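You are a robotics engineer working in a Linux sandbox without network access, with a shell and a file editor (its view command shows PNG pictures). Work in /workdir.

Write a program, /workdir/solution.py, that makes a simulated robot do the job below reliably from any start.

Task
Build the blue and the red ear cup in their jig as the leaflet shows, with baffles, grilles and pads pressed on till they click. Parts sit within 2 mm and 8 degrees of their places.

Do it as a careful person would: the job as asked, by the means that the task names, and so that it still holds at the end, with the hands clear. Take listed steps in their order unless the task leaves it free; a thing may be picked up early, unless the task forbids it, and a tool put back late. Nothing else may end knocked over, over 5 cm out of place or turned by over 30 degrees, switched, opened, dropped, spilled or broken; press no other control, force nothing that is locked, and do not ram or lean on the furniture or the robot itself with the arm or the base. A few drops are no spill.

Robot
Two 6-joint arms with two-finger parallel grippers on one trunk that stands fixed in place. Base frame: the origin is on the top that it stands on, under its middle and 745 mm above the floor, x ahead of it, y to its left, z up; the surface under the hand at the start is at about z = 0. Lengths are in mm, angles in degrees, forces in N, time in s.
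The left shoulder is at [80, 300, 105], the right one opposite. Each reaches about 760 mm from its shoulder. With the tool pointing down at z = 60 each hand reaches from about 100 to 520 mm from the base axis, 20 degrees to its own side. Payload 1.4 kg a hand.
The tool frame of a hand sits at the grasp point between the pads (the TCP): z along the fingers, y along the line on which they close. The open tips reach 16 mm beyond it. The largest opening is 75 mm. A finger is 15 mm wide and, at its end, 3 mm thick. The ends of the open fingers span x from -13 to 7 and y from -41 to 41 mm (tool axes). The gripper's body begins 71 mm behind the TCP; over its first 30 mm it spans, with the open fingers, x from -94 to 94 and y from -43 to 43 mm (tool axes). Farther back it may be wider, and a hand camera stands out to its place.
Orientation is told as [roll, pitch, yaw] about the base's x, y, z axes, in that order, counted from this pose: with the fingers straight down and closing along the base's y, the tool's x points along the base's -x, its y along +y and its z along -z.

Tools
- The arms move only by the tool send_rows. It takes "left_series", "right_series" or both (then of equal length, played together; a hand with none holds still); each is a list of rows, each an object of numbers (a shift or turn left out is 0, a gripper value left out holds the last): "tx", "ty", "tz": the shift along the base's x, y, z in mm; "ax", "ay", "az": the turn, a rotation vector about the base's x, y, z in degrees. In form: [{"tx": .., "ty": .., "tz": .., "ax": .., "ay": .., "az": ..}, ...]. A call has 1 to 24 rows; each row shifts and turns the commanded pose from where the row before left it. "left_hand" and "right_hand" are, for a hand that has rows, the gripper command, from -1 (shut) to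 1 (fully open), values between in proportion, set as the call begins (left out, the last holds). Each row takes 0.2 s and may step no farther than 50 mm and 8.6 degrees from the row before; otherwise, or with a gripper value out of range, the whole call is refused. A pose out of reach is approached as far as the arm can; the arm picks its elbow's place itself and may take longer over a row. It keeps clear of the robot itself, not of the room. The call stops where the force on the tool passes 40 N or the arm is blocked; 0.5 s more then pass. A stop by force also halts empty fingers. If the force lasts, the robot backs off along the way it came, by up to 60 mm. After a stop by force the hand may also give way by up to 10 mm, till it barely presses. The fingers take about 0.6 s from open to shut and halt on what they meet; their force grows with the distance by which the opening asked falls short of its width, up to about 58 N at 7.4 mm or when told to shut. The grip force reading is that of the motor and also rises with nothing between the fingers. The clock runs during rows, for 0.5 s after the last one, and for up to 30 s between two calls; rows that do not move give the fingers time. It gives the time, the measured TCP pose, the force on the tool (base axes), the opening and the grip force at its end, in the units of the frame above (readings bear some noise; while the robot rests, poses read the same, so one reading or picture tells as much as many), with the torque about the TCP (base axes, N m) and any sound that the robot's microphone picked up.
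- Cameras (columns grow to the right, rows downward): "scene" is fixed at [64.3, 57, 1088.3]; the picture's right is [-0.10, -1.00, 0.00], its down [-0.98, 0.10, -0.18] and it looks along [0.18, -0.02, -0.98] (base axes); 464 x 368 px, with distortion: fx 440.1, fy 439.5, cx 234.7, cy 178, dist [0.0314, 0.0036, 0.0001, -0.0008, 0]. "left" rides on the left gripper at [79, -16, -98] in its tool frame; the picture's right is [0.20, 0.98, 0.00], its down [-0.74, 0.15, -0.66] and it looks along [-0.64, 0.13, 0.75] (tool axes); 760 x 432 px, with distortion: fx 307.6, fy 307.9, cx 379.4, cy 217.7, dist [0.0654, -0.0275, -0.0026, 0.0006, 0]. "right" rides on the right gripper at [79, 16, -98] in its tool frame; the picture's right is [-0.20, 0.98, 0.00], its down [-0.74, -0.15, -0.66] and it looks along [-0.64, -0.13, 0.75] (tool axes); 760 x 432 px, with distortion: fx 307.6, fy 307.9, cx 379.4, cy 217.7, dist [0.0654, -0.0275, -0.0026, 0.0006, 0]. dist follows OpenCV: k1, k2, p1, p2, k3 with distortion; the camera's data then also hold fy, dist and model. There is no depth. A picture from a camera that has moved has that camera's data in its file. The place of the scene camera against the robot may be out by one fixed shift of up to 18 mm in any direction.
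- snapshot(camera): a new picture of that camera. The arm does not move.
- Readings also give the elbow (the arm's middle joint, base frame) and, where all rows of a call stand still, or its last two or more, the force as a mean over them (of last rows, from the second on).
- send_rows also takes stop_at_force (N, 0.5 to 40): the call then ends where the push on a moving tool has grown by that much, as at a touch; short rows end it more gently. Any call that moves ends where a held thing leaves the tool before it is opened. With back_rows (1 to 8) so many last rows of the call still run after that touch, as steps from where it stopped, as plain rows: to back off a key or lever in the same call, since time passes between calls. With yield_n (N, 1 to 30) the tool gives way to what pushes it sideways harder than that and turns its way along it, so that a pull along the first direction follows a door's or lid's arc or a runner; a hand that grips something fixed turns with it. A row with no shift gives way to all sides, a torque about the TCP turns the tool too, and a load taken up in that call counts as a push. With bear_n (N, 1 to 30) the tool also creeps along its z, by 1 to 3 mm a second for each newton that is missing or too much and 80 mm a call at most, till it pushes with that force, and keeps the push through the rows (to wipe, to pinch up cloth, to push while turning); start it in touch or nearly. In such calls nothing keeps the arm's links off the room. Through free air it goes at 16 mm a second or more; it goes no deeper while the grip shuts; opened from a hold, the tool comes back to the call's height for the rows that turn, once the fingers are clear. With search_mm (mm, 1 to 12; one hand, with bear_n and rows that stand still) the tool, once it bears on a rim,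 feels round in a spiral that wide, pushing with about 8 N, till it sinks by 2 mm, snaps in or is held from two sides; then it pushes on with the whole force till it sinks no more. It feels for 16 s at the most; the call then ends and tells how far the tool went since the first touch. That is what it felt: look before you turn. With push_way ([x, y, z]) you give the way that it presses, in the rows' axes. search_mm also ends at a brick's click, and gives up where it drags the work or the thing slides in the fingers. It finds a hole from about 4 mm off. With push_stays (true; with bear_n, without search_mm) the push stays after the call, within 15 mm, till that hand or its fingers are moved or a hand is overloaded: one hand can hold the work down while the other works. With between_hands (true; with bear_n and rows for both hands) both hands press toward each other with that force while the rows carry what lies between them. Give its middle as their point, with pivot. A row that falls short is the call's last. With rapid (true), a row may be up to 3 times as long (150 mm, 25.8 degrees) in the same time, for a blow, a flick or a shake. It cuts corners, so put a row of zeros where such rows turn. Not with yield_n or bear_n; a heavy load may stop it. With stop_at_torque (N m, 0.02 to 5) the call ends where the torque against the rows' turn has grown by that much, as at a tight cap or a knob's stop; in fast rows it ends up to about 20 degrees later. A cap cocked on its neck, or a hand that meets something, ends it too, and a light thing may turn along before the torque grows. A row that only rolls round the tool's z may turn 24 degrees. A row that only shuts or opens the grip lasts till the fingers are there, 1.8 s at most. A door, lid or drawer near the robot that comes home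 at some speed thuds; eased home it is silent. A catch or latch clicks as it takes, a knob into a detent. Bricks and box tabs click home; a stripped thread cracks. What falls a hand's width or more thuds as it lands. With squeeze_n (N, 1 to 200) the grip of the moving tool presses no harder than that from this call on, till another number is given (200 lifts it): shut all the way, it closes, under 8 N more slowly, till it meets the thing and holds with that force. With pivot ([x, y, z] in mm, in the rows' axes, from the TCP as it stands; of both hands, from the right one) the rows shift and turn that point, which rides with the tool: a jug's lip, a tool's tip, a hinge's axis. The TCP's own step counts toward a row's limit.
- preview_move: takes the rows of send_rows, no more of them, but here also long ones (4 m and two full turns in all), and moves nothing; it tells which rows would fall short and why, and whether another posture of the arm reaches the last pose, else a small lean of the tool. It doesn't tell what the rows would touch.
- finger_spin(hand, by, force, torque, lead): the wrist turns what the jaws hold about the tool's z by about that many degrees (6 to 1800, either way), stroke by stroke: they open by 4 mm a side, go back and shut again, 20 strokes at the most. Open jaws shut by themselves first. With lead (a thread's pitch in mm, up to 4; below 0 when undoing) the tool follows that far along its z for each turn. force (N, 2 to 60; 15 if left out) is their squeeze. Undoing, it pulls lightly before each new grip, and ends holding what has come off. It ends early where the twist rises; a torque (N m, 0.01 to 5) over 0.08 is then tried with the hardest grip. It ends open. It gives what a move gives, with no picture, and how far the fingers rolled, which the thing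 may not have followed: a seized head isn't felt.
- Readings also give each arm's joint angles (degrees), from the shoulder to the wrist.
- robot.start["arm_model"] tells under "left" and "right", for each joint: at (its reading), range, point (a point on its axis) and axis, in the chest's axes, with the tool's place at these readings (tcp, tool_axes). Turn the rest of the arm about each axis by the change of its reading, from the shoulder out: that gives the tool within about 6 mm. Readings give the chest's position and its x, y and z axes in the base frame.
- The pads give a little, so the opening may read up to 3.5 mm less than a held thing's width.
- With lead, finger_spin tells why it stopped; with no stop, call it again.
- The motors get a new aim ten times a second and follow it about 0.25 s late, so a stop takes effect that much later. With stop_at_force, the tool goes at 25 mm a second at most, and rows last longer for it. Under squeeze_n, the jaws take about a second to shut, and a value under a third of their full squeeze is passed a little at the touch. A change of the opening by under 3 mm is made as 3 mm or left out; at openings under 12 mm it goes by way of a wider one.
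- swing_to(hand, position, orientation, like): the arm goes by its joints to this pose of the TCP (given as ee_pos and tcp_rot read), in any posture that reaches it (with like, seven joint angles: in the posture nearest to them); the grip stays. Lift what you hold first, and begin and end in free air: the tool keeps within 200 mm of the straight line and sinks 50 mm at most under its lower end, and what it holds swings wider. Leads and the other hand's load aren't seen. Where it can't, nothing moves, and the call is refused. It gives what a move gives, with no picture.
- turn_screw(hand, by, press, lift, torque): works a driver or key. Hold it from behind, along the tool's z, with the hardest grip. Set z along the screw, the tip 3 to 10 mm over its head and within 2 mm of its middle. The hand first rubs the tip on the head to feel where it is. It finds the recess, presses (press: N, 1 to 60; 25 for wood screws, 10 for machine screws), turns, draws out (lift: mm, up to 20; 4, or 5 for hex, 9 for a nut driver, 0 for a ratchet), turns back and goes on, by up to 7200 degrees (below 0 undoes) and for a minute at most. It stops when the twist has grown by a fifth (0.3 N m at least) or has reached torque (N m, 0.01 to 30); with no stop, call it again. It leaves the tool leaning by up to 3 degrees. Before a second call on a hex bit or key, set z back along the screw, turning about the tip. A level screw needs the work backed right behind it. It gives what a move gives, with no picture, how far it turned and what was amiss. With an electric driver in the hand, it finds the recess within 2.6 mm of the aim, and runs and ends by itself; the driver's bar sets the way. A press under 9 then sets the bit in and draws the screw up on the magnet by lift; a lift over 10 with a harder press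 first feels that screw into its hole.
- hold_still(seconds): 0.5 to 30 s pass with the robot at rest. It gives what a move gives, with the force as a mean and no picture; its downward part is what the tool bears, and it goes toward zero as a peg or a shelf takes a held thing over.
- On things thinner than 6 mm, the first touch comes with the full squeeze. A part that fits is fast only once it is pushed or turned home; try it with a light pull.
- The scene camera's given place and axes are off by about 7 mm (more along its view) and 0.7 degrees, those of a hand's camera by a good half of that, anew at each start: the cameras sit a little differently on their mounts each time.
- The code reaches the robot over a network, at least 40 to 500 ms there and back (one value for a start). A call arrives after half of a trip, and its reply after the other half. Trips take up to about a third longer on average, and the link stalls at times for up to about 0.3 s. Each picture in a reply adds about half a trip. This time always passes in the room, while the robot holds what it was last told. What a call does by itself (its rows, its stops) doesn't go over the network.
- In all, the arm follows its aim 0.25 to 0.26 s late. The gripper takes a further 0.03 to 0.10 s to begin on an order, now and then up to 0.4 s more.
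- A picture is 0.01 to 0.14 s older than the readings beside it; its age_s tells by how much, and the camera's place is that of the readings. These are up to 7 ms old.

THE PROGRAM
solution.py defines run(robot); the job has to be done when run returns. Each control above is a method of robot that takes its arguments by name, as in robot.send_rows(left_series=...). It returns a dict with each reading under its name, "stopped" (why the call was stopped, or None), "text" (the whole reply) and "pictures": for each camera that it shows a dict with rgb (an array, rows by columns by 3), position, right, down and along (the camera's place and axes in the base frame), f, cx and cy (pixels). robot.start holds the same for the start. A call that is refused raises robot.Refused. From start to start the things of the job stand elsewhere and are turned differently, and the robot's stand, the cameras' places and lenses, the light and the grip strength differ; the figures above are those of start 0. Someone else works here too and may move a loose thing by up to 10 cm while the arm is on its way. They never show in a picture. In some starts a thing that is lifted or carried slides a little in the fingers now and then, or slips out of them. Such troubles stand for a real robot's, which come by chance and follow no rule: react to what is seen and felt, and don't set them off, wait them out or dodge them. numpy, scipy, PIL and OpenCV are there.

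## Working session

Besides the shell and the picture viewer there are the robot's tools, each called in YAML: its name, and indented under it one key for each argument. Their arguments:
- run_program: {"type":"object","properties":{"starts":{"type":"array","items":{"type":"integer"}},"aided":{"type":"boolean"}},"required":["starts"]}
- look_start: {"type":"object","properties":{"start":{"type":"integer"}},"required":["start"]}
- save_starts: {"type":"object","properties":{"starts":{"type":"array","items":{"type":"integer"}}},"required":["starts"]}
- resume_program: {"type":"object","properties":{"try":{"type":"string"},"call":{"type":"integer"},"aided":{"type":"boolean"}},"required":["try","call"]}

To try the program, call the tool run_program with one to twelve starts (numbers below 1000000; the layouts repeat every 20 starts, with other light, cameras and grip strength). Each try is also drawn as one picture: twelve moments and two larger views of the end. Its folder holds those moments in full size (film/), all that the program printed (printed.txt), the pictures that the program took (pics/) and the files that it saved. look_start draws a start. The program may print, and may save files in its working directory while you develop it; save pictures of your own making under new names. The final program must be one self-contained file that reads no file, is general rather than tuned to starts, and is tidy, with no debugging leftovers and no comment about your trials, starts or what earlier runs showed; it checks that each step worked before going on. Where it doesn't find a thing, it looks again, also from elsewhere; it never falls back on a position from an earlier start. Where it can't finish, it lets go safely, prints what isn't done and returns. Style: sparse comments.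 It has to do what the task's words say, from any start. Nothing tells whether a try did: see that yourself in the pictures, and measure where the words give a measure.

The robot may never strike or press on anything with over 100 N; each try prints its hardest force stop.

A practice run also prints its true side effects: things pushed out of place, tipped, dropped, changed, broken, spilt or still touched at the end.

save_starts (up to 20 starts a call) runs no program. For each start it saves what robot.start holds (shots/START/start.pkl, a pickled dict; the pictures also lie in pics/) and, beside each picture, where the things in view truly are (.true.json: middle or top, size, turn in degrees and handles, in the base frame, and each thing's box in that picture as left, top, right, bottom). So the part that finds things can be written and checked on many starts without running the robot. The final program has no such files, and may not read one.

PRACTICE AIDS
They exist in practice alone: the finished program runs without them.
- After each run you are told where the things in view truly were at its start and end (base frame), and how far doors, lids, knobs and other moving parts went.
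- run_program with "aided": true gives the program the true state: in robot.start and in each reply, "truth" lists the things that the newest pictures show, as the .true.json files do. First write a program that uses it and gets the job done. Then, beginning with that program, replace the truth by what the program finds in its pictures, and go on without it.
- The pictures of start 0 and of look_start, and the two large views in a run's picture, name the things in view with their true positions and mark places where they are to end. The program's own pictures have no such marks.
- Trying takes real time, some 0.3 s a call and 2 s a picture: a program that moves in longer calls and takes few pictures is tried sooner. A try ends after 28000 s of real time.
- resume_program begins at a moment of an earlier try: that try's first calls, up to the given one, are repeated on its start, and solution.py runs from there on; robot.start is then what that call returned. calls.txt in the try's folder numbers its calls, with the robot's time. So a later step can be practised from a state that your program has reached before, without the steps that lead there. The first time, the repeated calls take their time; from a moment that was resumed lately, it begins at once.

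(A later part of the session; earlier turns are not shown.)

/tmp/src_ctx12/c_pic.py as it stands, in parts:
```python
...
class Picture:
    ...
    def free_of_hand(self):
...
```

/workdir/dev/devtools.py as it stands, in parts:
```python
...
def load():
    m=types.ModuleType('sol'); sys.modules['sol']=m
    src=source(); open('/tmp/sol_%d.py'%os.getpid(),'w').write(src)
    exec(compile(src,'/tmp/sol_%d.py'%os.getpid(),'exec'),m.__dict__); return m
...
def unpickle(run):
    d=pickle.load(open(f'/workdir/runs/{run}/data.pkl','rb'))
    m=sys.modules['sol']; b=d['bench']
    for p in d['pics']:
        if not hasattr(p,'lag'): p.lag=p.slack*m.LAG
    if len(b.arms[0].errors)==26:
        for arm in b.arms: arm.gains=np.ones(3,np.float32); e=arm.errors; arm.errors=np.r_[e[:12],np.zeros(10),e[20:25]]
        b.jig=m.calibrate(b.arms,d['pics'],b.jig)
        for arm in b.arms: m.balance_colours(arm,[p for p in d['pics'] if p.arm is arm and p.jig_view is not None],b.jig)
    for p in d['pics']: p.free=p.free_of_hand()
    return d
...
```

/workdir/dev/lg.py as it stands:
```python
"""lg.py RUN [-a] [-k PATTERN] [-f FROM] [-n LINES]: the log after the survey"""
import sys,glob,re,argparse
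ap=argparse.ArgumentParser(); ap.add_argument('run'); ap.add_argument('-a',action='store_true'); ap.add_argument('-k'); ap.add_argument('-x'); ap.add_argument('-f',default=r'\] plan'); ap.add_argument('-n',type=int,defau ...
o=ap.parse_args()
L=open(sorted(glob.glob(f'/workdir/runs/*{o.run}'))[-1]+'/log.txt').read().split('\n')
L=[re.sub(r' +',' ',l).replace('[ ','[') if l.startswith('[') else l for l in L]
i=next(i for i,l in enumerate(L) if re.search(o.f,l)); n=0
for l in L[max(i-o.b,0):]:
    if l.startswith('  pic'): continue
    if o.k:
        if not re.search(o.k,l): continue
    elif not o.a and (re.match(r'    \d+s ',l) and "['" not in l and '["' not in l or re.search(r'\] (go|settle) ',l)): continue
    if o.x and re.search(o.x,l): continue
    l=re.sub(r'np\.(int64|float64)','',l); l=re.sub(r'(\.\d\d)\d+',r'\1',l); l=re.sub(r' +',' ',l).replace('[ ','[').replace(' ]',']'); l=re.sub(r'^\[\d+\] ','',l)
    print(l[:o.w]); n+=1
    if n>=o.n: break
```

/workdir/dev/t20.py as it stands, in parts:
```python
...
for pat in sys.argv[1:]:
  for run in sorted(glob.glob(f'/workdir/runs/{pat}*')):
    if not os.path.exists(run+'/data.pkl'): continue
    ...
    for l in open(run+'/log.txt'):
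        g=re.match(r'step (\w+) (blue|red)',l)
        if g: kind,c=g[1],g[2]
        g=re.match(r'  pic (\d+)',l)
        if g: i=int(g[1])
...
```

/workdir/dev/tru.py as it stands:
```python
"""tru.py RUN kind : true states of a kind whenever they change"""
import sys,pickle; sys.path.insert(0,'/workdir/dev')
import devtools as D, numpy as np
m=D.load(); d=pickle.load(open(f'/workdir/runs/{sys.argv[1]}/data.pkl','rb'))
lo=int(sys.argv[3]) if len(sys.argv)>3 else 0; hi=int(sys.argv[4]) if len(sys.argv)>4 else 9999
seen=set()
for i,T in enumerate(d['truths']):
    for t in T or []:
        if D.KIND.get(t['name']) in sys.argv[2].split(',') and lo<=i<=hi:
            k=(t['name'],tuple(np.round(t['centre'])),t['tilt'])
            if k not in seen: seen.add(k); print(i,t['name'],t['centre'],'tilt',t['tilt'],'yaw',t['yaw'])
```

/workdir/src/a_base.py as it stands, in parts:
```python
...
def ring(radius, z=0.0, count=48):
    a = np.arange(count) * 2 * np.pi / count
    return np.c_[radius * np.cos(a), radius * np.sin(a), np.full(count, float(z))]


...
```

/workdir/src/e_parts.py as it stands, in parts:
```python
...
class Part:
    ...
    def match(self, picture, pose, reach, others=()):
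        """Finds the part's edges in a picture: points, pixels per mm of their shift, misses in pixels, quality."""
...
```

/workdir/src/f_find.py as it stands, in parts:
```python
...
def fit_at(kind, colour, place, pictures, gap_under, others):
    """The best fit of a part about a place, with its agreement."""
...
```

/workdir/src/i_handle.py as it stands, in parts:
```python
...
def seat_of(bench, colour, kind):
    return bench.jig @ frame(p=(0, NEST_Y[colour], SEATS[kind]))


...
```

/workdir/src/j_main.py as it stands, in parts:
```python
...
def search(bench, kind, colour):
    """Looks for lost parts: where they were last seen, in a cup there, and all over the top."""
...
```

```bash
cd /workdir; python dev/fin.py 047; grep -n "FAKESLIP" runs/047_start11[789]/log.txt | cut -c1-200; python dev/lg.py 047_start117 -f 'FAKESLIP lens' -n 50 -k '\] (fit|found|TROUBLE|plan|gripped|rests|in cup)|FAKE' -w 180; python dev/tru.py 047_start117 lens | head -30
```

```text
047_start114 blue: sh le bo91 ba dr gr pa | red: sh le bo90 ba dr gr pa
047_start115 blue: sh le bo-90 ba dr gr pa | red: sh le bo89 ba dr gr pa
047_start116 blue: sh le bo-91 ba dr gr pa | red: sh le bo-89 ba dr gr pa upset {'board': 171}
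047_start117 blue: sh le | red: sh
047_start118 blue: sh le bo90 | red: sh le
runs/047_start117/log.txt:480:[315] FAKESLIP lens hover [245.1, 121.6, 58.8]
runs/047_start118/log.txt:903:[661] FAKESLIP board lift [428.4, 2.7, 49.7]
runs/047_start119/log.txt:920:[612] FAKESLIP baffle hover [296.4, 13.2, 59.4]
runs/047_start119/log.txt:1231:[883] FAKESLIP driver carry [183.5, -384.1, 72.2]
FAKESLIP lens hover [245.1, 121.6, 58.8]
TROUBLE a lens has slipped out
fit lens None [211.03 -10.01 18.] ((0.33), array([212.6, -5.7, 16.1]), 90)
fit lens None [281.03 153.99 18.] ((0.26), array([282.9, 155.3, 21.1]), 134)
fit lens None [211.03 143.99 18.] ((0.16), array([206. , 145. , 17.7]), 139)
fit lens None [275.03 -24.01 18.] ((0.27), array([274.1, -23.7, 16.7]), 134)
fit lens None [209.03 83.99 18.] ((0.18), array([205.9, 83.6, 15.6]), 134)
fit lens None [187.03 99.99 10.] ((0.25), array([193.2, 102.4, 9.]), 85)
fit lens None [187.03 115.99 10.] ((0.39), array([192.7, 117.4, 8.7]), 99)
fit lens None [189.03 129.99 10.] ((0.26), array([192.1, 131.8, 6.5]), 101)
fit lens None [187.03 83.99 10.] ((0.2), array([192.7, 84.6, 8.4]), 80)
fit lens None [187.03 67.99 10.] ((0.16), array([192.7, 69.1, 8.8]), 79)
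found lens None [192.7 117.4 8.7] 99 0.39
plan lens blue [193. 117. 9.] inf None
plan aside lens [193. 117. 9.] ('left', (6.18), 98, array([147., 546., 7.]))
TROUBLE a lens is not where it was
fit lens None [204.69 -10.57 18.] ((0.32), array([201.7, -13.2, 11.7]), 78)
fit lens None [256.69 65.43 18.] ((0.07), array([255.3, 61.1, 17.4]), 92)
fit lens None [270.69 147.43 18.] ((0.16), array([270.5, 145.5, 16.7]), 88)
fit lens None [280.69 -20.57 18.] ((0.47), array([279.5, -17. , 19.4]), 125)
fit lens None [204.69 49.43 18.] ((0.3), array([201.4, 43.6, 13.3]), 88)
fit lens None [136.69 117.43 10.] ((0.04), array([137.8, 119.7, 5.5]), 180)
fit lens None [128.69 105.43 10.] ((0.04), array([129.8, 105. , 9.7]), 136)
fit lens None [146.69 173.43 10.] ((0.0), array([147.9, 175.1, 9.2]), 135)
fit lens None [166.69 169.43 10.] ((0.01), array([167.6, 171. , 8.1]), 45)
fit lens None [118.69 95.43 10.] ((0.02), array([117.1, 98. , 9.2]), 135)
found lens None [279.5 -17. 19.4] 125 0.47
plan lens blue [279. -17. 19.] inf None
plan aside lens [279. -17. 19.] ('left', (-29.64), -122, array([157., 547., 12.]))
TROUBLE a lens is not where it was
fit lens None [245.49 78.99 18.] ((0.47), array([247.3, 81.2, 15.9]), 132)
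fit lens None [253.49 56.99 18.] ((0.04), array([249.2, 49.2, 16.2]), 91)
fit lens None [213.49 -23.01 18.] ((0.23), array([209.5, -18.4, 18.2]), 137)
fit lens None [211.49 38.99 18.] ((0.2), array([210.2, 35.3, 16.5]), 91)
fit lens None [221.49 50.99 18.] ((0.03), array([225.5, 43.4, 15.6]), 90)
fit lens None [217.49 -47.01 10.] ((0.21), array([219.3, -45.5, 9.7]), 48)
fit lens None [231.49 -49.01 10.] ((0.14), array([230.1, -46.7, 7.1]), 138)
fit lens None [203.49 -49.01 10.] ((0.2), array([208. , -47.3, 8.9]), 136)
fit lens None [257.49 -47.01 10.] ((0.13), array([256.7, -46.2, 11.4]), 127)
fit lens None [183.49 -39.01 10.] ((0.12), array([188.6, -34.6, 9.]), 92)
found lens None [247.3 81.2 15.9] 132 0.47
plan lens blue [247. 81. 16.] inf None
plan aside lens [247. 81. 16.] ('left', (271.62), 128, array([147., 546., 12.]))
TROUBLE a lens is not where it was
fit lens None [211.26 139.19 18.] ((0.25), array([213.9, 135.7, 16.2]), 85)
fit lens None [251.26 155.19 18.] ((0.26), array([250.5, 154.4, 14.8]), 136)
fit lens None [217.26 -18.81 18.] ((0.24), array([224. , -22.2, 17.1]), 90)
fit lens None [277.26 43.19 18.] ((0.2), array([274.3, 42. , 12.4]), 177)
fit lens None [209.26 49.19 18.] ((0.33), array([202.8, 42.2, 14.6]), 101)
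fit lens None [187.26 67.19 10.] ((0.16), array([190.8, 67.6, 6.3]), 93)
0 lamp lens [247.0, 301.0, 11.0] tilt 0 yaw 43.0
0 lamp lens [424.0, -324.0, 5.0] tilt 0 yaw -91.0
68 lamp lens [248.0, 301.0, 34.0] tilt 2 yaw 52.0
69 lamp lens [246.0, 116.0, 60.0] tilt 3 yaw 67.0
70 lamp lens [247.0, 118.0, 14.0] tilt 0 yaw 65.0
113 lamp lens [360.0, -366.0, 5.0] tilt 0 yaw -90.0
147 lamp lens [360.0, -366.0, 26.0] tilt 0 yaw -90.0
148 lamp lens [148.0, 1.0, 33.0] tilt 0 yaw -3.0
149 lamp lens [149.0, 0.0, 5.0] tilt 0 yaw -3.0
152 lamp lens [148.0, 1.0, 25.0] tilt 0 yaw -4.0
153 lamp lens [248.0, 117.0, 60.0] tilt 1 yaw -11.0
154 lamp lens [247.0, 117.0, 41.0] tilt 1 yaw -11.0
155 lamp lens [248.0, 117.0, 14.0] tilt 0 yaw 65.0
155 lamp lens [251.0, 116.0, 24.0] tilt 0 yaw -14.0
156 lamp lens [247.0, 117.0, 14.0] tilt 0 yaw 65.0
156 lamp lens [251.0, 115.0, 24.0] tilt 1 yaw -10.0
157 lamp lens [251.0, 115.0, 25.0] tilt 1 yaw -10.0
158 lamp lens [251.0, 115.0, 24.0] tilt 0 yaw -10.0
160 lamp lens [247.0, 117.0, 14.0] tilt 1 yaw 66.0
160 lamp lens [251.0, 114.0, 24.0] tilt 1 yaw -12.0
161 lamp lens [251.0, 114.0, 24.0] tilt 0 yaw -10.0
162 lamp lens [251.0, 113.0, 24.0] tilt 1 yaw -12.0
164 lamp lens [253.0, 115.0, 25.0] tilt 1 yaw -15.0
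166 lamp lens [251.0, 114.0, 25.0] tilt 1 yaw -13.0
168 lamp lens [250.0, 114.0, 24.0] tilt 0 yaw -10.0
169 lamp lens [247.0, 116.0, 14.0] tilt 1 yaw 67.0
170 lamp lens [247.0, 116.0, 14.0] tilt 0 yaw 67.0
175 lamp lens [252.0, 113.0, 25.0] tilt 1 yaw -15.0
177 lamp lens [252.0, 113.0, 24.0] tilt 1 yaw -15.0
178 lamp lens [251.0, 113.0, 25.0] tilt 1 yaw -13.0
```

```bash
cd /workdir; python dev/lg.py 047_start118 -f 'FAKESLIP board' -n 24 -k '\] (fit|found|TROUBLE|plan|gripped|rests|in cup)|FAKE' -w 180; python dev/tru.py 047_start118 board | tail -5; python dev/lg.py 047_start119 -f 'FAKESLIP driver' -n 14 -k '\] (fit|found|TROUBLE|plan|gripped|rests|in cup)|FAKE' -w 180; python dev/tru.py 047_start119 driver | tail -14
```

```text
FAKESLIP board lift [428.4, 2.7, 49.7]
TROUBLE a board has slipped out
fit board None [431.47 -2.71 10.] ((0.47), array([427.7, -2.8, 7.6]), 43)
fit board None [385.47 -82.71 10.] ((0.04), array([383.8, -82.7, 12.4]), 20)
fit board None [413.47 -12.71 10.] ((0.26), array([417.2, -12.8, 5.4]), 22)
fit board None [295.47 53.29 10.] ((0.1), array([293.7, 52. , 14.8]), 21)
fit board None [295.47 29.29 10.] ((0.1), array([293.4, 29.1, 15.4]), 20)
found board None [427.7 -2.8 7.6] 43 0.47
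plan board red [428. -3. 8.] inf None
plan aside board [428. -3. 8.] None
TROUBLE a board is not where it was
fit board None [431.65 -2.77 10.] ((0.52), array([429.1, -4.2, 8.]), 49)
fit board None [385.65 -82.77 10.] ((0.06), array([383.6, -82.5, 12.7]), 20)
fit board None [413.65 -12.77 10.] ((0.27), array([420.7, -12.8, 6.]), 29)
fit board None [293.65 31.23 10.] ((0.09), array([293. , 29.9, 14.9]), 20)
fit board None [365.65 -78.77 10.] ((0.08), array([365.5, -79.2, 12.8]), 20)
found board None [429.1 -4.2 8.] 49 0.52
plan board red [429. -4. 8.] inf None
plan aside board [429. -4. 8.] None
TROUBLE a board is not where it was
fit board None [431.05 -2.19 10.] ((0.53), array([428.3, -4.9, 9.2]), 50)
fit board None [385.05 -82.19 10.] ((0.07), array([382.1, -80.4, 10.4]), 20)
fit board None [415.05 -14.19 10.] ((0.25), array([420.2, -13.2, 6.9]), 26)
fit board None [295.05 71.81 10.] ((0.14), array([293.3, 72.1, 15.3]), 22)
104 round lamp board [247.0, 117.0, 29.0] tilt 0 yaw 90.0
105 round lamp board [247.0, 116.0, 29.0] tilt 0 yaw 90.0
106 round lamp board [245.0, 117.0, 22.0] tilt 2 yaw 90.0
107 round lamp board [245.0, 117.0, 21.0] tilt 0 yaw 90.0
110 round lamp board [429.0, -5.0, 7.0] tilt 20 yaw -75.0
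FAKESLIP driver carry [183.5, -384.1, 72.2]
TROUBLE a driver has slipped out
fit driver None [624. -615.69 10.] ((0.17), array([626.3, -618.8, 13.]), 35)
fit driver None [318. 52.31 10.] ((0.24), array([321.2, 51.7, 15.5]), 39)
fit driver None [320. -11.69 10.] ((0.18), array([327. , -10.8, 13.6]), 30)
fit driver None [626. -615.69 10.] ((0.16), array([627.1, -618.2, 7.1]), 21)
fit driver None [318. 52.31 10.] ((0.24), array([321.1, 51. , 13.7]), 32)
fit driver None [320. -11.69 10.] ((0.19), array([327.2, -9.8, 16.6]), 38)
in cup ('driver', (0.30), array([303.9, -92.7, 40.]), (30.12))
TROUBLE no driver was found for the red cup
fit driver None [626. -615.69 10.] ((0.19), array([628.3, -620.8, 6.]), 23)
fit driver None [320. 50.31 10.] ((0.25), array([322.1, 50.7, 13.9]), 32)
fit driver None [320. -11.69 10.] ((0.18), array([326.9, -8.4, 15.5]), 33)
in cup ('driver', (0.30), array([303.8, -92.8, 40.1]), (29.91))
0 speaker driver [144.0, 217.0, 6.0] tilt 0 yaw 0.0
0 speaker driver [151.0, -326.0, 6.0] tilt 0 yaw 132.0
130 speaker driver [146.0, 217.0, 28.0] tilt 1 yaw 0.0
131 speaker driver [294.0, 13.0, 64.0] tilt 2 yaw -56.0
132 speaker driver [296.0, 18.0, 50.0] tilt 1 yaw -56.0
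133 speaker driver [294.0, 15.0, 43.0] tilt 1 yaw -56.0
134 speaker driver [297.0, 17.0, 45.0] tilt 1 yaw -57.0
135 speaker driver [296.0, 18.0, 40.0] tilt 1 yaw -58.0
136 speaker driver [296.0, 18.0, 36.0] tilt 0 yaw -58.0
139 speaker driver [153.0, -327.0, 27.0] tilt 2 yaw 136.0
```

```bash
cd /workdir; cat > dev/t21.py <<'E'
"""offline: look_in_cup scores with the part there, and with only the part before it there"""
import sys,glob,os,pickle,re,collections; sys.path.insert(0,'/workdir/dev')
import devtools as D, numpy as np
m=D.load(); S=collections.defaultdict(list); K=list(m.SEATS)
for pat in sys.argv[1:]:
  for run in sorted(glob.glob(f'/workdir/runs/{pat}*')):
    d=pickle.load(open(run+'/data.pkl','rb')); b=d['bench']; last={}
    for l in open(run+'/log.txt'):
        g=re.match(r'step (\w+) (blue|red)',l)
        if g: kind,c=g[1],g[2]
        g=re.match(r'  pic (\d+)',l)
        if g: i=int(g[1])
        if '] rests' in l: last[kind,c]=i
    for (kind,c),i in last.items():
        p=d['pics'][i]; p.free=p.free_of_hand(); k=K.index(kind)
        for j,label in ((k,'there'),(k+1,'absent')):
            if j>6: continue
            q=K[j]; known=[m.Part(x,c if x in m.TINTED else None,m.seat_of(b,c,x)) for x in (K[:j] if j<4 else ['shell']+K[4:j])]
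            if j>3: known[0].shape=m.CLOSED_CUP
            seat=m.seat_of(b,c,q)[:3,3]
            fits=[m.fit_at(q,c if q in m.TINTED else None,pl,[p],lambda part:part.lowest-seat[2],known) for pl in [seat,*(seat+m.ring(11,0,5))][:3]]
            S[q,label].append(max([f.agreement for f in fits if f],default=0))
for k,v in sorted(S.items()): print(k,np.sort(v).round(2))
E
timeout 560 python dev/t21.py 045_start101 045_start102 045_start103
```

```text
('baffle', 'absent') [0.41 0.44 0.45 0.46 0.48 0.49]
('baffle', 'there') [0.8  0.82 0.85 0.85 0.86 0.87]
('board', 'absent') [0.19 0.19 0.19 0.22 0.24 0.27]
('board', 'there') [0.77 0.79 0.82 0.92 0.93 0.96]
('driver', 'absent') [0.4  0.44 0.46 0.47 0.47 0.49]
('driver', 'there') [0.76 0.78 0.81 0.83 0.85 0.92]
('grille', 'absent') [0.31 0.31 0.32 0.45 0.47 0.49]
('grille', 'there') [0.7  0.8  0.83 0.84 0.87 0.89]
('lens', 'absent') [0.24 0.24 0.25 0.26 0.27 0.27]
('lens', 'there') [0.76 0.77 0.78 0.82 0.82 0.85]
('pad', 'absent') [0.14 0.14 0.14 0.16 0.17 0.18]
('pad', 'there') [0.79 0.86 0.87 0.87 0.91 0.95]
('shell', 'there') [0.76 0.77 0.85 0.85 0.92 0.93]
```

```bash
cd /workdir; cat > dev/t22.py <<'E'
"""found parts: agreement of true and false finds, from the logs"""
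import sys,glob,os,pickle,re,collections; sys.path.insert(0,'/workdir/dev')
import numpy as np
S=collections.defaultdict(list)
for f in sorted(glob.glob('/workdir/runs/04*/log.txt')):
    began=False
    for l in open(f):
        began|=l.startswith('step')
        g=re.search(r'\] found (\w+) \w+ \[.*\] (\d+) ([\d.]+)',l)
        if g: S[g[1],'search' if began else 'survey'].append(float(g[3]))
for k,v in sorted(S.items()): print(k,len(v),np.percentile(v,[0,2,5,10,25,50]).round(2) if k[1]=='survey' else np.sort(v))
E
python dev/t22.py
```

```text
('baffle', 'search') 4 [0.8  0.85 0.89 0.95]
('baffle', 'survey') 76 [0.67 0.7  0.72 0.73 0.78 0.81]
('board', 'search') 19 [0.46 0.47 0.49 0.5  0.51 0.51 0.51 0.52 0.52 0.52 0.52 0.53 0.53 0.54
 0.59 0.76 0.85 0.91 0.92]
('board', 'survey') 76 [0.55 0.59 0.6  0.62 0.72 0.76]
('driver', 'search') 16 [0.71 0.72 0.73 0.73 0.73 0.73 0.73 0.74 0.74 0.75 0.75 0.75 0.76 0.83
 0.89 0.96]
('driver', 'survey') 76 [0.44 0.5  0.52 0.56 0.59 0.62]
('grille', 'search') 7 [0.4  0.45 0.52 0.56 0.63 0.68 0.76]
('grille', 'survey') 76 [0.51 0.52 0.53 0.56 0.6  0.63]
('lens', 'search') 21 [0.39 0.39 0.4  0.47 0.47 0.7  0.73 0.73 0.76 0.77 0.78 0.79 0.79 0.81
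 0.81 0.82 0.83 0.84 0.84 0.85 0.85]
('lens', 'survey') 76 [0.62 0.64 0.66 0.7  0.73 0.78]
('pad', 'search') 2 [0.78 0.98]
('pad', 'survey') 76 [0.59 0.61 0.63 0.65 0.7  0.77]
('shell', 'search') 8 [0.76 0.86 0.92 0.93 0.93 0.95 0.95 0.98]
('shell', 'survey') 76 [0.61 0.7  0.76 0.81 0.85 0.9 ]
```

```bash
cd /workdir; ls; ls dev; wc -l src/*.py; cat src/j_main.py
```

```text
dev
lib
pics
runs
shots
solution.py
src
start0
surv
__pycache__
aimerr.py
bias.py
boardfit.py
build.py
cam.py
devtools.py
dips.py
ed.py
errfit.py
ev.py
fin.py
fingfit.py
heldfit.py
hook.py
hook_slip.py
ins.py
jig_006_start0.pkl
jig_006_start4.pkl
jigba.py
jigerr.py
jigfit.pkl
jolt.py
jolt2.py
kin.py
lash.py
lash2.py
leads.py
leads2.py
leaf.py
lensfit.py
lg.py
libfit.py
marks.py
mkpics.py
mksurv.py
rawlib.py
refit.py
shapefit.py
slips.py
solution_v1.py
stiff.py
stub.py
t1.py
t10.py
t11.py
t12.py
t13.py
t14.py
t15.py
t16.py
t17.py
t18.py
t19.py
t2.py
t20.py
t21.py
t22.py
t3.py
t4.py
t5.py
t6.py
t7.py
t8.py
t9.py
taps.py
tr.py
tru.py
yaw.py
z.py
zp.py
   105 src/a_base.py
   342 src/b_arm.py
   163 src/c_pic.py
   131 src/d_jig.py
   239 src/e_parts.py
   254 src/f_find.py
   190 src/g_survey.py
   241 src/h_grasp.py
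   414 src/i_handle.py
   221 src/j_main.py
  2300 total
# ---------------------------------------------------------------- the job

def needed(bench):
    """The (kind, colour) pairs of the parts that are not known yet."""
    wanted = [(kind, colour if kind in TINTED else None) for kind in SEATS for colour in NEST_Y]
    for part in bench.parts + bench.covered:
        wanted.remove((part.kind, part.colour))
    return wanted


def take_stock(bench, pictures, middle=None):
    """Looks for the unknown parts in these pictures, about a place or on the whole top."""
    half = np.array([150, 150]) if middle is not None else np.array([335, TABLE_HALF])
    middle = middle[:2] if middle is not None else np.array([385, bench.jig[1, 3]])
    found = find_parts(needed(bench), pictures, bench.ground, bench.parts, middle - half, middle + half)
    for part in found:
        bench.ground.account_for(part)
        part.sought = pictures is not bench.pictures
        trace("found", part.kind, part.colour, part.middle.round(1), round(part.tilt), round(part.agreement, 2))  # DEV
    bench.parts += found


def look_about(bench, arm, place):
    """Pictures of a place from several sides."""
    out = place - arm.foot
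    distance, bearing = np.hypot(*out[:2]), np.degrees(np.arctan2(out[1], out[0])) * arm.sign
    lean = float(np.clip((distance - 330) / 9, 0, 25))
    taken = []
    for twist, height in ((0, 150), (60, 130), (-60, 130)):
        if bench.visit(arm, np.clip(distance, 200, 400), bearing, height, twist * (1 - lean / 40), lean, gap=0):
            taken.append(arm.look())
    return taken


def look_again(bench):
    pictures = []
    for arm in bench.arms:
        bench.park(bench.other(arm))
        pictures += look_round(bench, arm)
    take_stock(bench, pictures)


def look_in_cup(bench, lost, colour):
    seat = seat_of(bench, colour, lost.kind)[:3, 3]
    arm = nearest_arm(bench, seat)
    bench.park(bench.other(arm))
    views = [look_at_cup(bench, arm, colour) for _ in range(3) if hand_over(bench, arm, colour, arm.heading + 55)]
    fits = [fit_at(lost.kind, lost.colour, place, views, lambda part: part.lowest - seat[2], bench.parts)
            for place in [seat, *(seat + ring(11, 0, 5))]]
    part = max(filter(None, fits), key=lambda p: p.agreement, default=None)
    trace("in cup", part and (part.kind, part.agreement, part.middle.round(1), part.tilt))  # DEV
    if part and part.agreement > 0.55:
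        part.sought, part.clicked = True, lost.clicked
        bench.parts.append(part)


def search(bench, kind, colour):
    """Looks for lost parts: where they were last seen, in a cup there, and all over the top."""
    while bench.lost:
        part = bench.lost.pop()
        arm = nearest_arm(bench, part.middle)
        bench.park(bench.other(arm))
        take_stock(bench, look_about(bench, arm, part.middle), part.middle)
        for cup in NEST_Y:
            if (part.kind, part.colour) in needed(bench) and np.linalg.norm((part.pose - seat_of(bench, cup, kind))[:2, 3]) < 60:
                look_in_cup(bench, part, cup)
        if (part.kind, part.colour) in needed(bench):
            look_again(bench)
    if not loose(bench, kind, colour):
        look_again(bench)
    if not loose(bench, kind, colour):
        look_in_cup(bench, Part(kind, colour if kind in TINTED else None, None), colour)
    if not loose(bench, kind, colour):
        raise Trouble("no %s was found for the %s cup" % (kind, colour))


def loose(bench, kind, colour):
    """The loose parts that would do: first one that lies in the cup, then those on its side."""
    return sorted((p for p in bench.parts if p.kind == kind and p.colour in (None, colour) and not p.cup),
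                  key=lambda p: (not near_seat(bench, p, colour), -p.middle[1] * NEST_Y[colour]))


def nearest_arm(bench, place):
    return min(bench.arms, key=lambda arm: arm.distance_to(place))


def plan_aside(bench, part, taker=None):
    """The best move of a part to a free place from which the taker can get it."""
    spots = {arm: free_spots(bench, part, [arm, taker or arm]) for arm in bench.arms}
    return plan_move(bench, part, lambda arm, hold: spot_poses(arm, part, hold, spots[arm], part.tilt + 4))


def move_aside(bench, part, move):
    trace("plan aside", part.kind, part.middle.round(), move and (move.arm.side, move.hold.azimuth, move.hold.lean, move.goal[:3, 3].round()))  # DEV
    if move is None:
        raise lose(bench, part)
    take(bench, part, move)
    part.shunts += 1
    if not carry(bench, move.arm, move.goal):
        raise Trouble("there is no clear way to a free place")
    set_down(bench, move.arm, move.goal)


def free_hand(bench, arm):
    """Puts down what the hand still holds: on a free place, or else where it is."""
    part, hold = arm.held, Hold(arm.held.kind, 0, 0)
    hold.tool, hold.width = inverse(arm.in_hand), arm.width
    hold.lean = np.degrees(np.arctan2(-hold.tool[2, 0], -hold.tool[2, 2]))
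    poses = spot_poses(arm, part, hold, free_spots(bench, part, [arm]), 181)
    for _ in range(3):
        goal = way_down(bench, arm, part, hold, poses)[1]
        if goal is not None and carry(bench, arm, goal):
            return set_down(bench, arm, goal)
        poses = [(cost, pose) for cost, pose in poses if pose is not goal]
    arm.sink(120)
    let_go(arm, 35)


def advance(bench, kind, colour):
    """Makes one move toward having this kind of part in the cup."""
    trace("step", bench, kind, colour)  # DEV
    search(bench, kind, colour)
    seat, part = seat_of(bench, colour, kind), loose(bench, kind, colour)[0]
    arm = nearest_arm(bench, seat[:3, 3])
    for other in bench.parts:
        if not other.cup and other is not part and np.linalg.norm((other.middle - seat[:3, 3])[:2]) < NEST_ROOM + other.shape.radius:
            return move_aside(bench, other, plan_aside(bench, other)[1])
    if near_seat(bench, part, colour) and (part.clicked or not part.checked):
        bench.park(bench.other(arm))
        if hand_over(bench, arm, colour, arm.heading):
            return send_home(bench, arm, part, colour, False)
    cost, move = plan_move(bench, part, lambda arm, hold: seat_poses(arm, part, hold, seat))
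    trace("plan", kind, colour, part.middle.round(), round(cost, 1), move and (move.arm.side, move.hold.azimuth, move.hold.lean))  # DEV
    if cost > 6:
        cost_aside, aside = plan_aside(bench, part, arm)
        if cost_aside + 4 + 5 * part.shunts < cost:
            return move_aside(bench, part, aside)
    if move is None:
        other = min((p for p in beside(bench, part) if not p.cup), default=part, key=lambda p: np.linalg.norm(p.middle - part.middle))
        return move_aside(bench, other, None if other is part else plan_aside(bench, other)[1])
    take(bench, part, move)
    snaps = move.arm.snaps
    bench.failed.append((kind, move.arm, move.goal @ move.hold.tool))
    Insertion(bench, move.arm, colour, move.goal[:3, :3]).run()
    part.clicked = kind in CLICKING and move.arm.snaps > snaps
    if move.arm.distance_to(seat[:3, 3]) < 420:
        send_home(bench, move.arm, part, colour, True)
    else:
        bench.park(move.arm)


def clear_hands(bench):
    """Takes the hands up and empties them."""
    for arm in bench.arms:
        if arm.held:
            arm.held.pose = arm.pose @ arm.in_hand
            arm.fingers(0, rest=5 if gripping(arm) else 24)
            if arm.gap < 1.5:
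                arm.held, arm.dropped = None, arm.held
            elif not gripping(arm):
                arm.width = arm.gap + 1.5
        if arm.dropped:
            lose(bench, arm.dropped)
            arm.dropped = None
            arm.fingers(arm.width + LET_GO, rest=4)
        if arm.pose[2, 3] < 70:
            arm.move(shifted(arm.pose, (75 - arm.pose[2, 3]) * Z), pace=8, rest=2)
        if arm.held:
            free_hand(bench, arm)


def survey(bench):
    for arm in bench.arms:
        if arm.pose[0, 3] > 330:
            arm.move(shifted(arm.pose, [-130, 0, 35]))
    for arm in bench.arms:
        if not arm.calibrated:
            bench.park(bench.other(arm))
            get_bearings(bench, arm)
            bench.pictures += look_round(bench, arm)
            arm.calibrated = True
    bench.ground = Ground(bench.jig, bench.pictures)
    take_stock(bench, bench.pictures)
    if needed(bench):
        look_again(bench)


def persist(bench, attempts, step, done):
    """Repeats a step till its aim is reached, clearing the hands after each mishap."""
    troubled = False
    for _ in range(attempts):
        if done():
            break
        try:
            if troubled:
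                clear_hands(bench)
            troubled = False
            step()
        except (Trouble, bench.robot.Refused) as trouble:
            print("Trying again:", trouble)
            trace("TROUBLE", trouble)  # DEV
            troubled = True
    return done()


def withdraw(bench):
    clear_hands(bench)
    for arm in bench.arms:
        bench.park(arm)


def run(robot):
    bench = Bench(robot)
    trace("bench", bench)  # DEV
    steps = [(kind, colour) for kind in SEATS for colour in NEST_Y]
    if persist(bench, 3, lambda: survey(bench), lambda: bool(bench.parts)):
        while steps and persist(bench, 14, lambda: advance(bench, *steps[0]),
                                lambda: steps[0] in [(p.kind, p.cup) for p in bench.parts + bench.covered]):
            steps.pop(0)
    persist(bench, 3, lambda: withdraw(bench), lambda: all(arm.parked is arm.angles and not arm.held for arm in bench.arms))
    print("Not done: " + ", ".join("%s %s" % step[::-1] for step in steps) if steps else "Both cups are built.")
```

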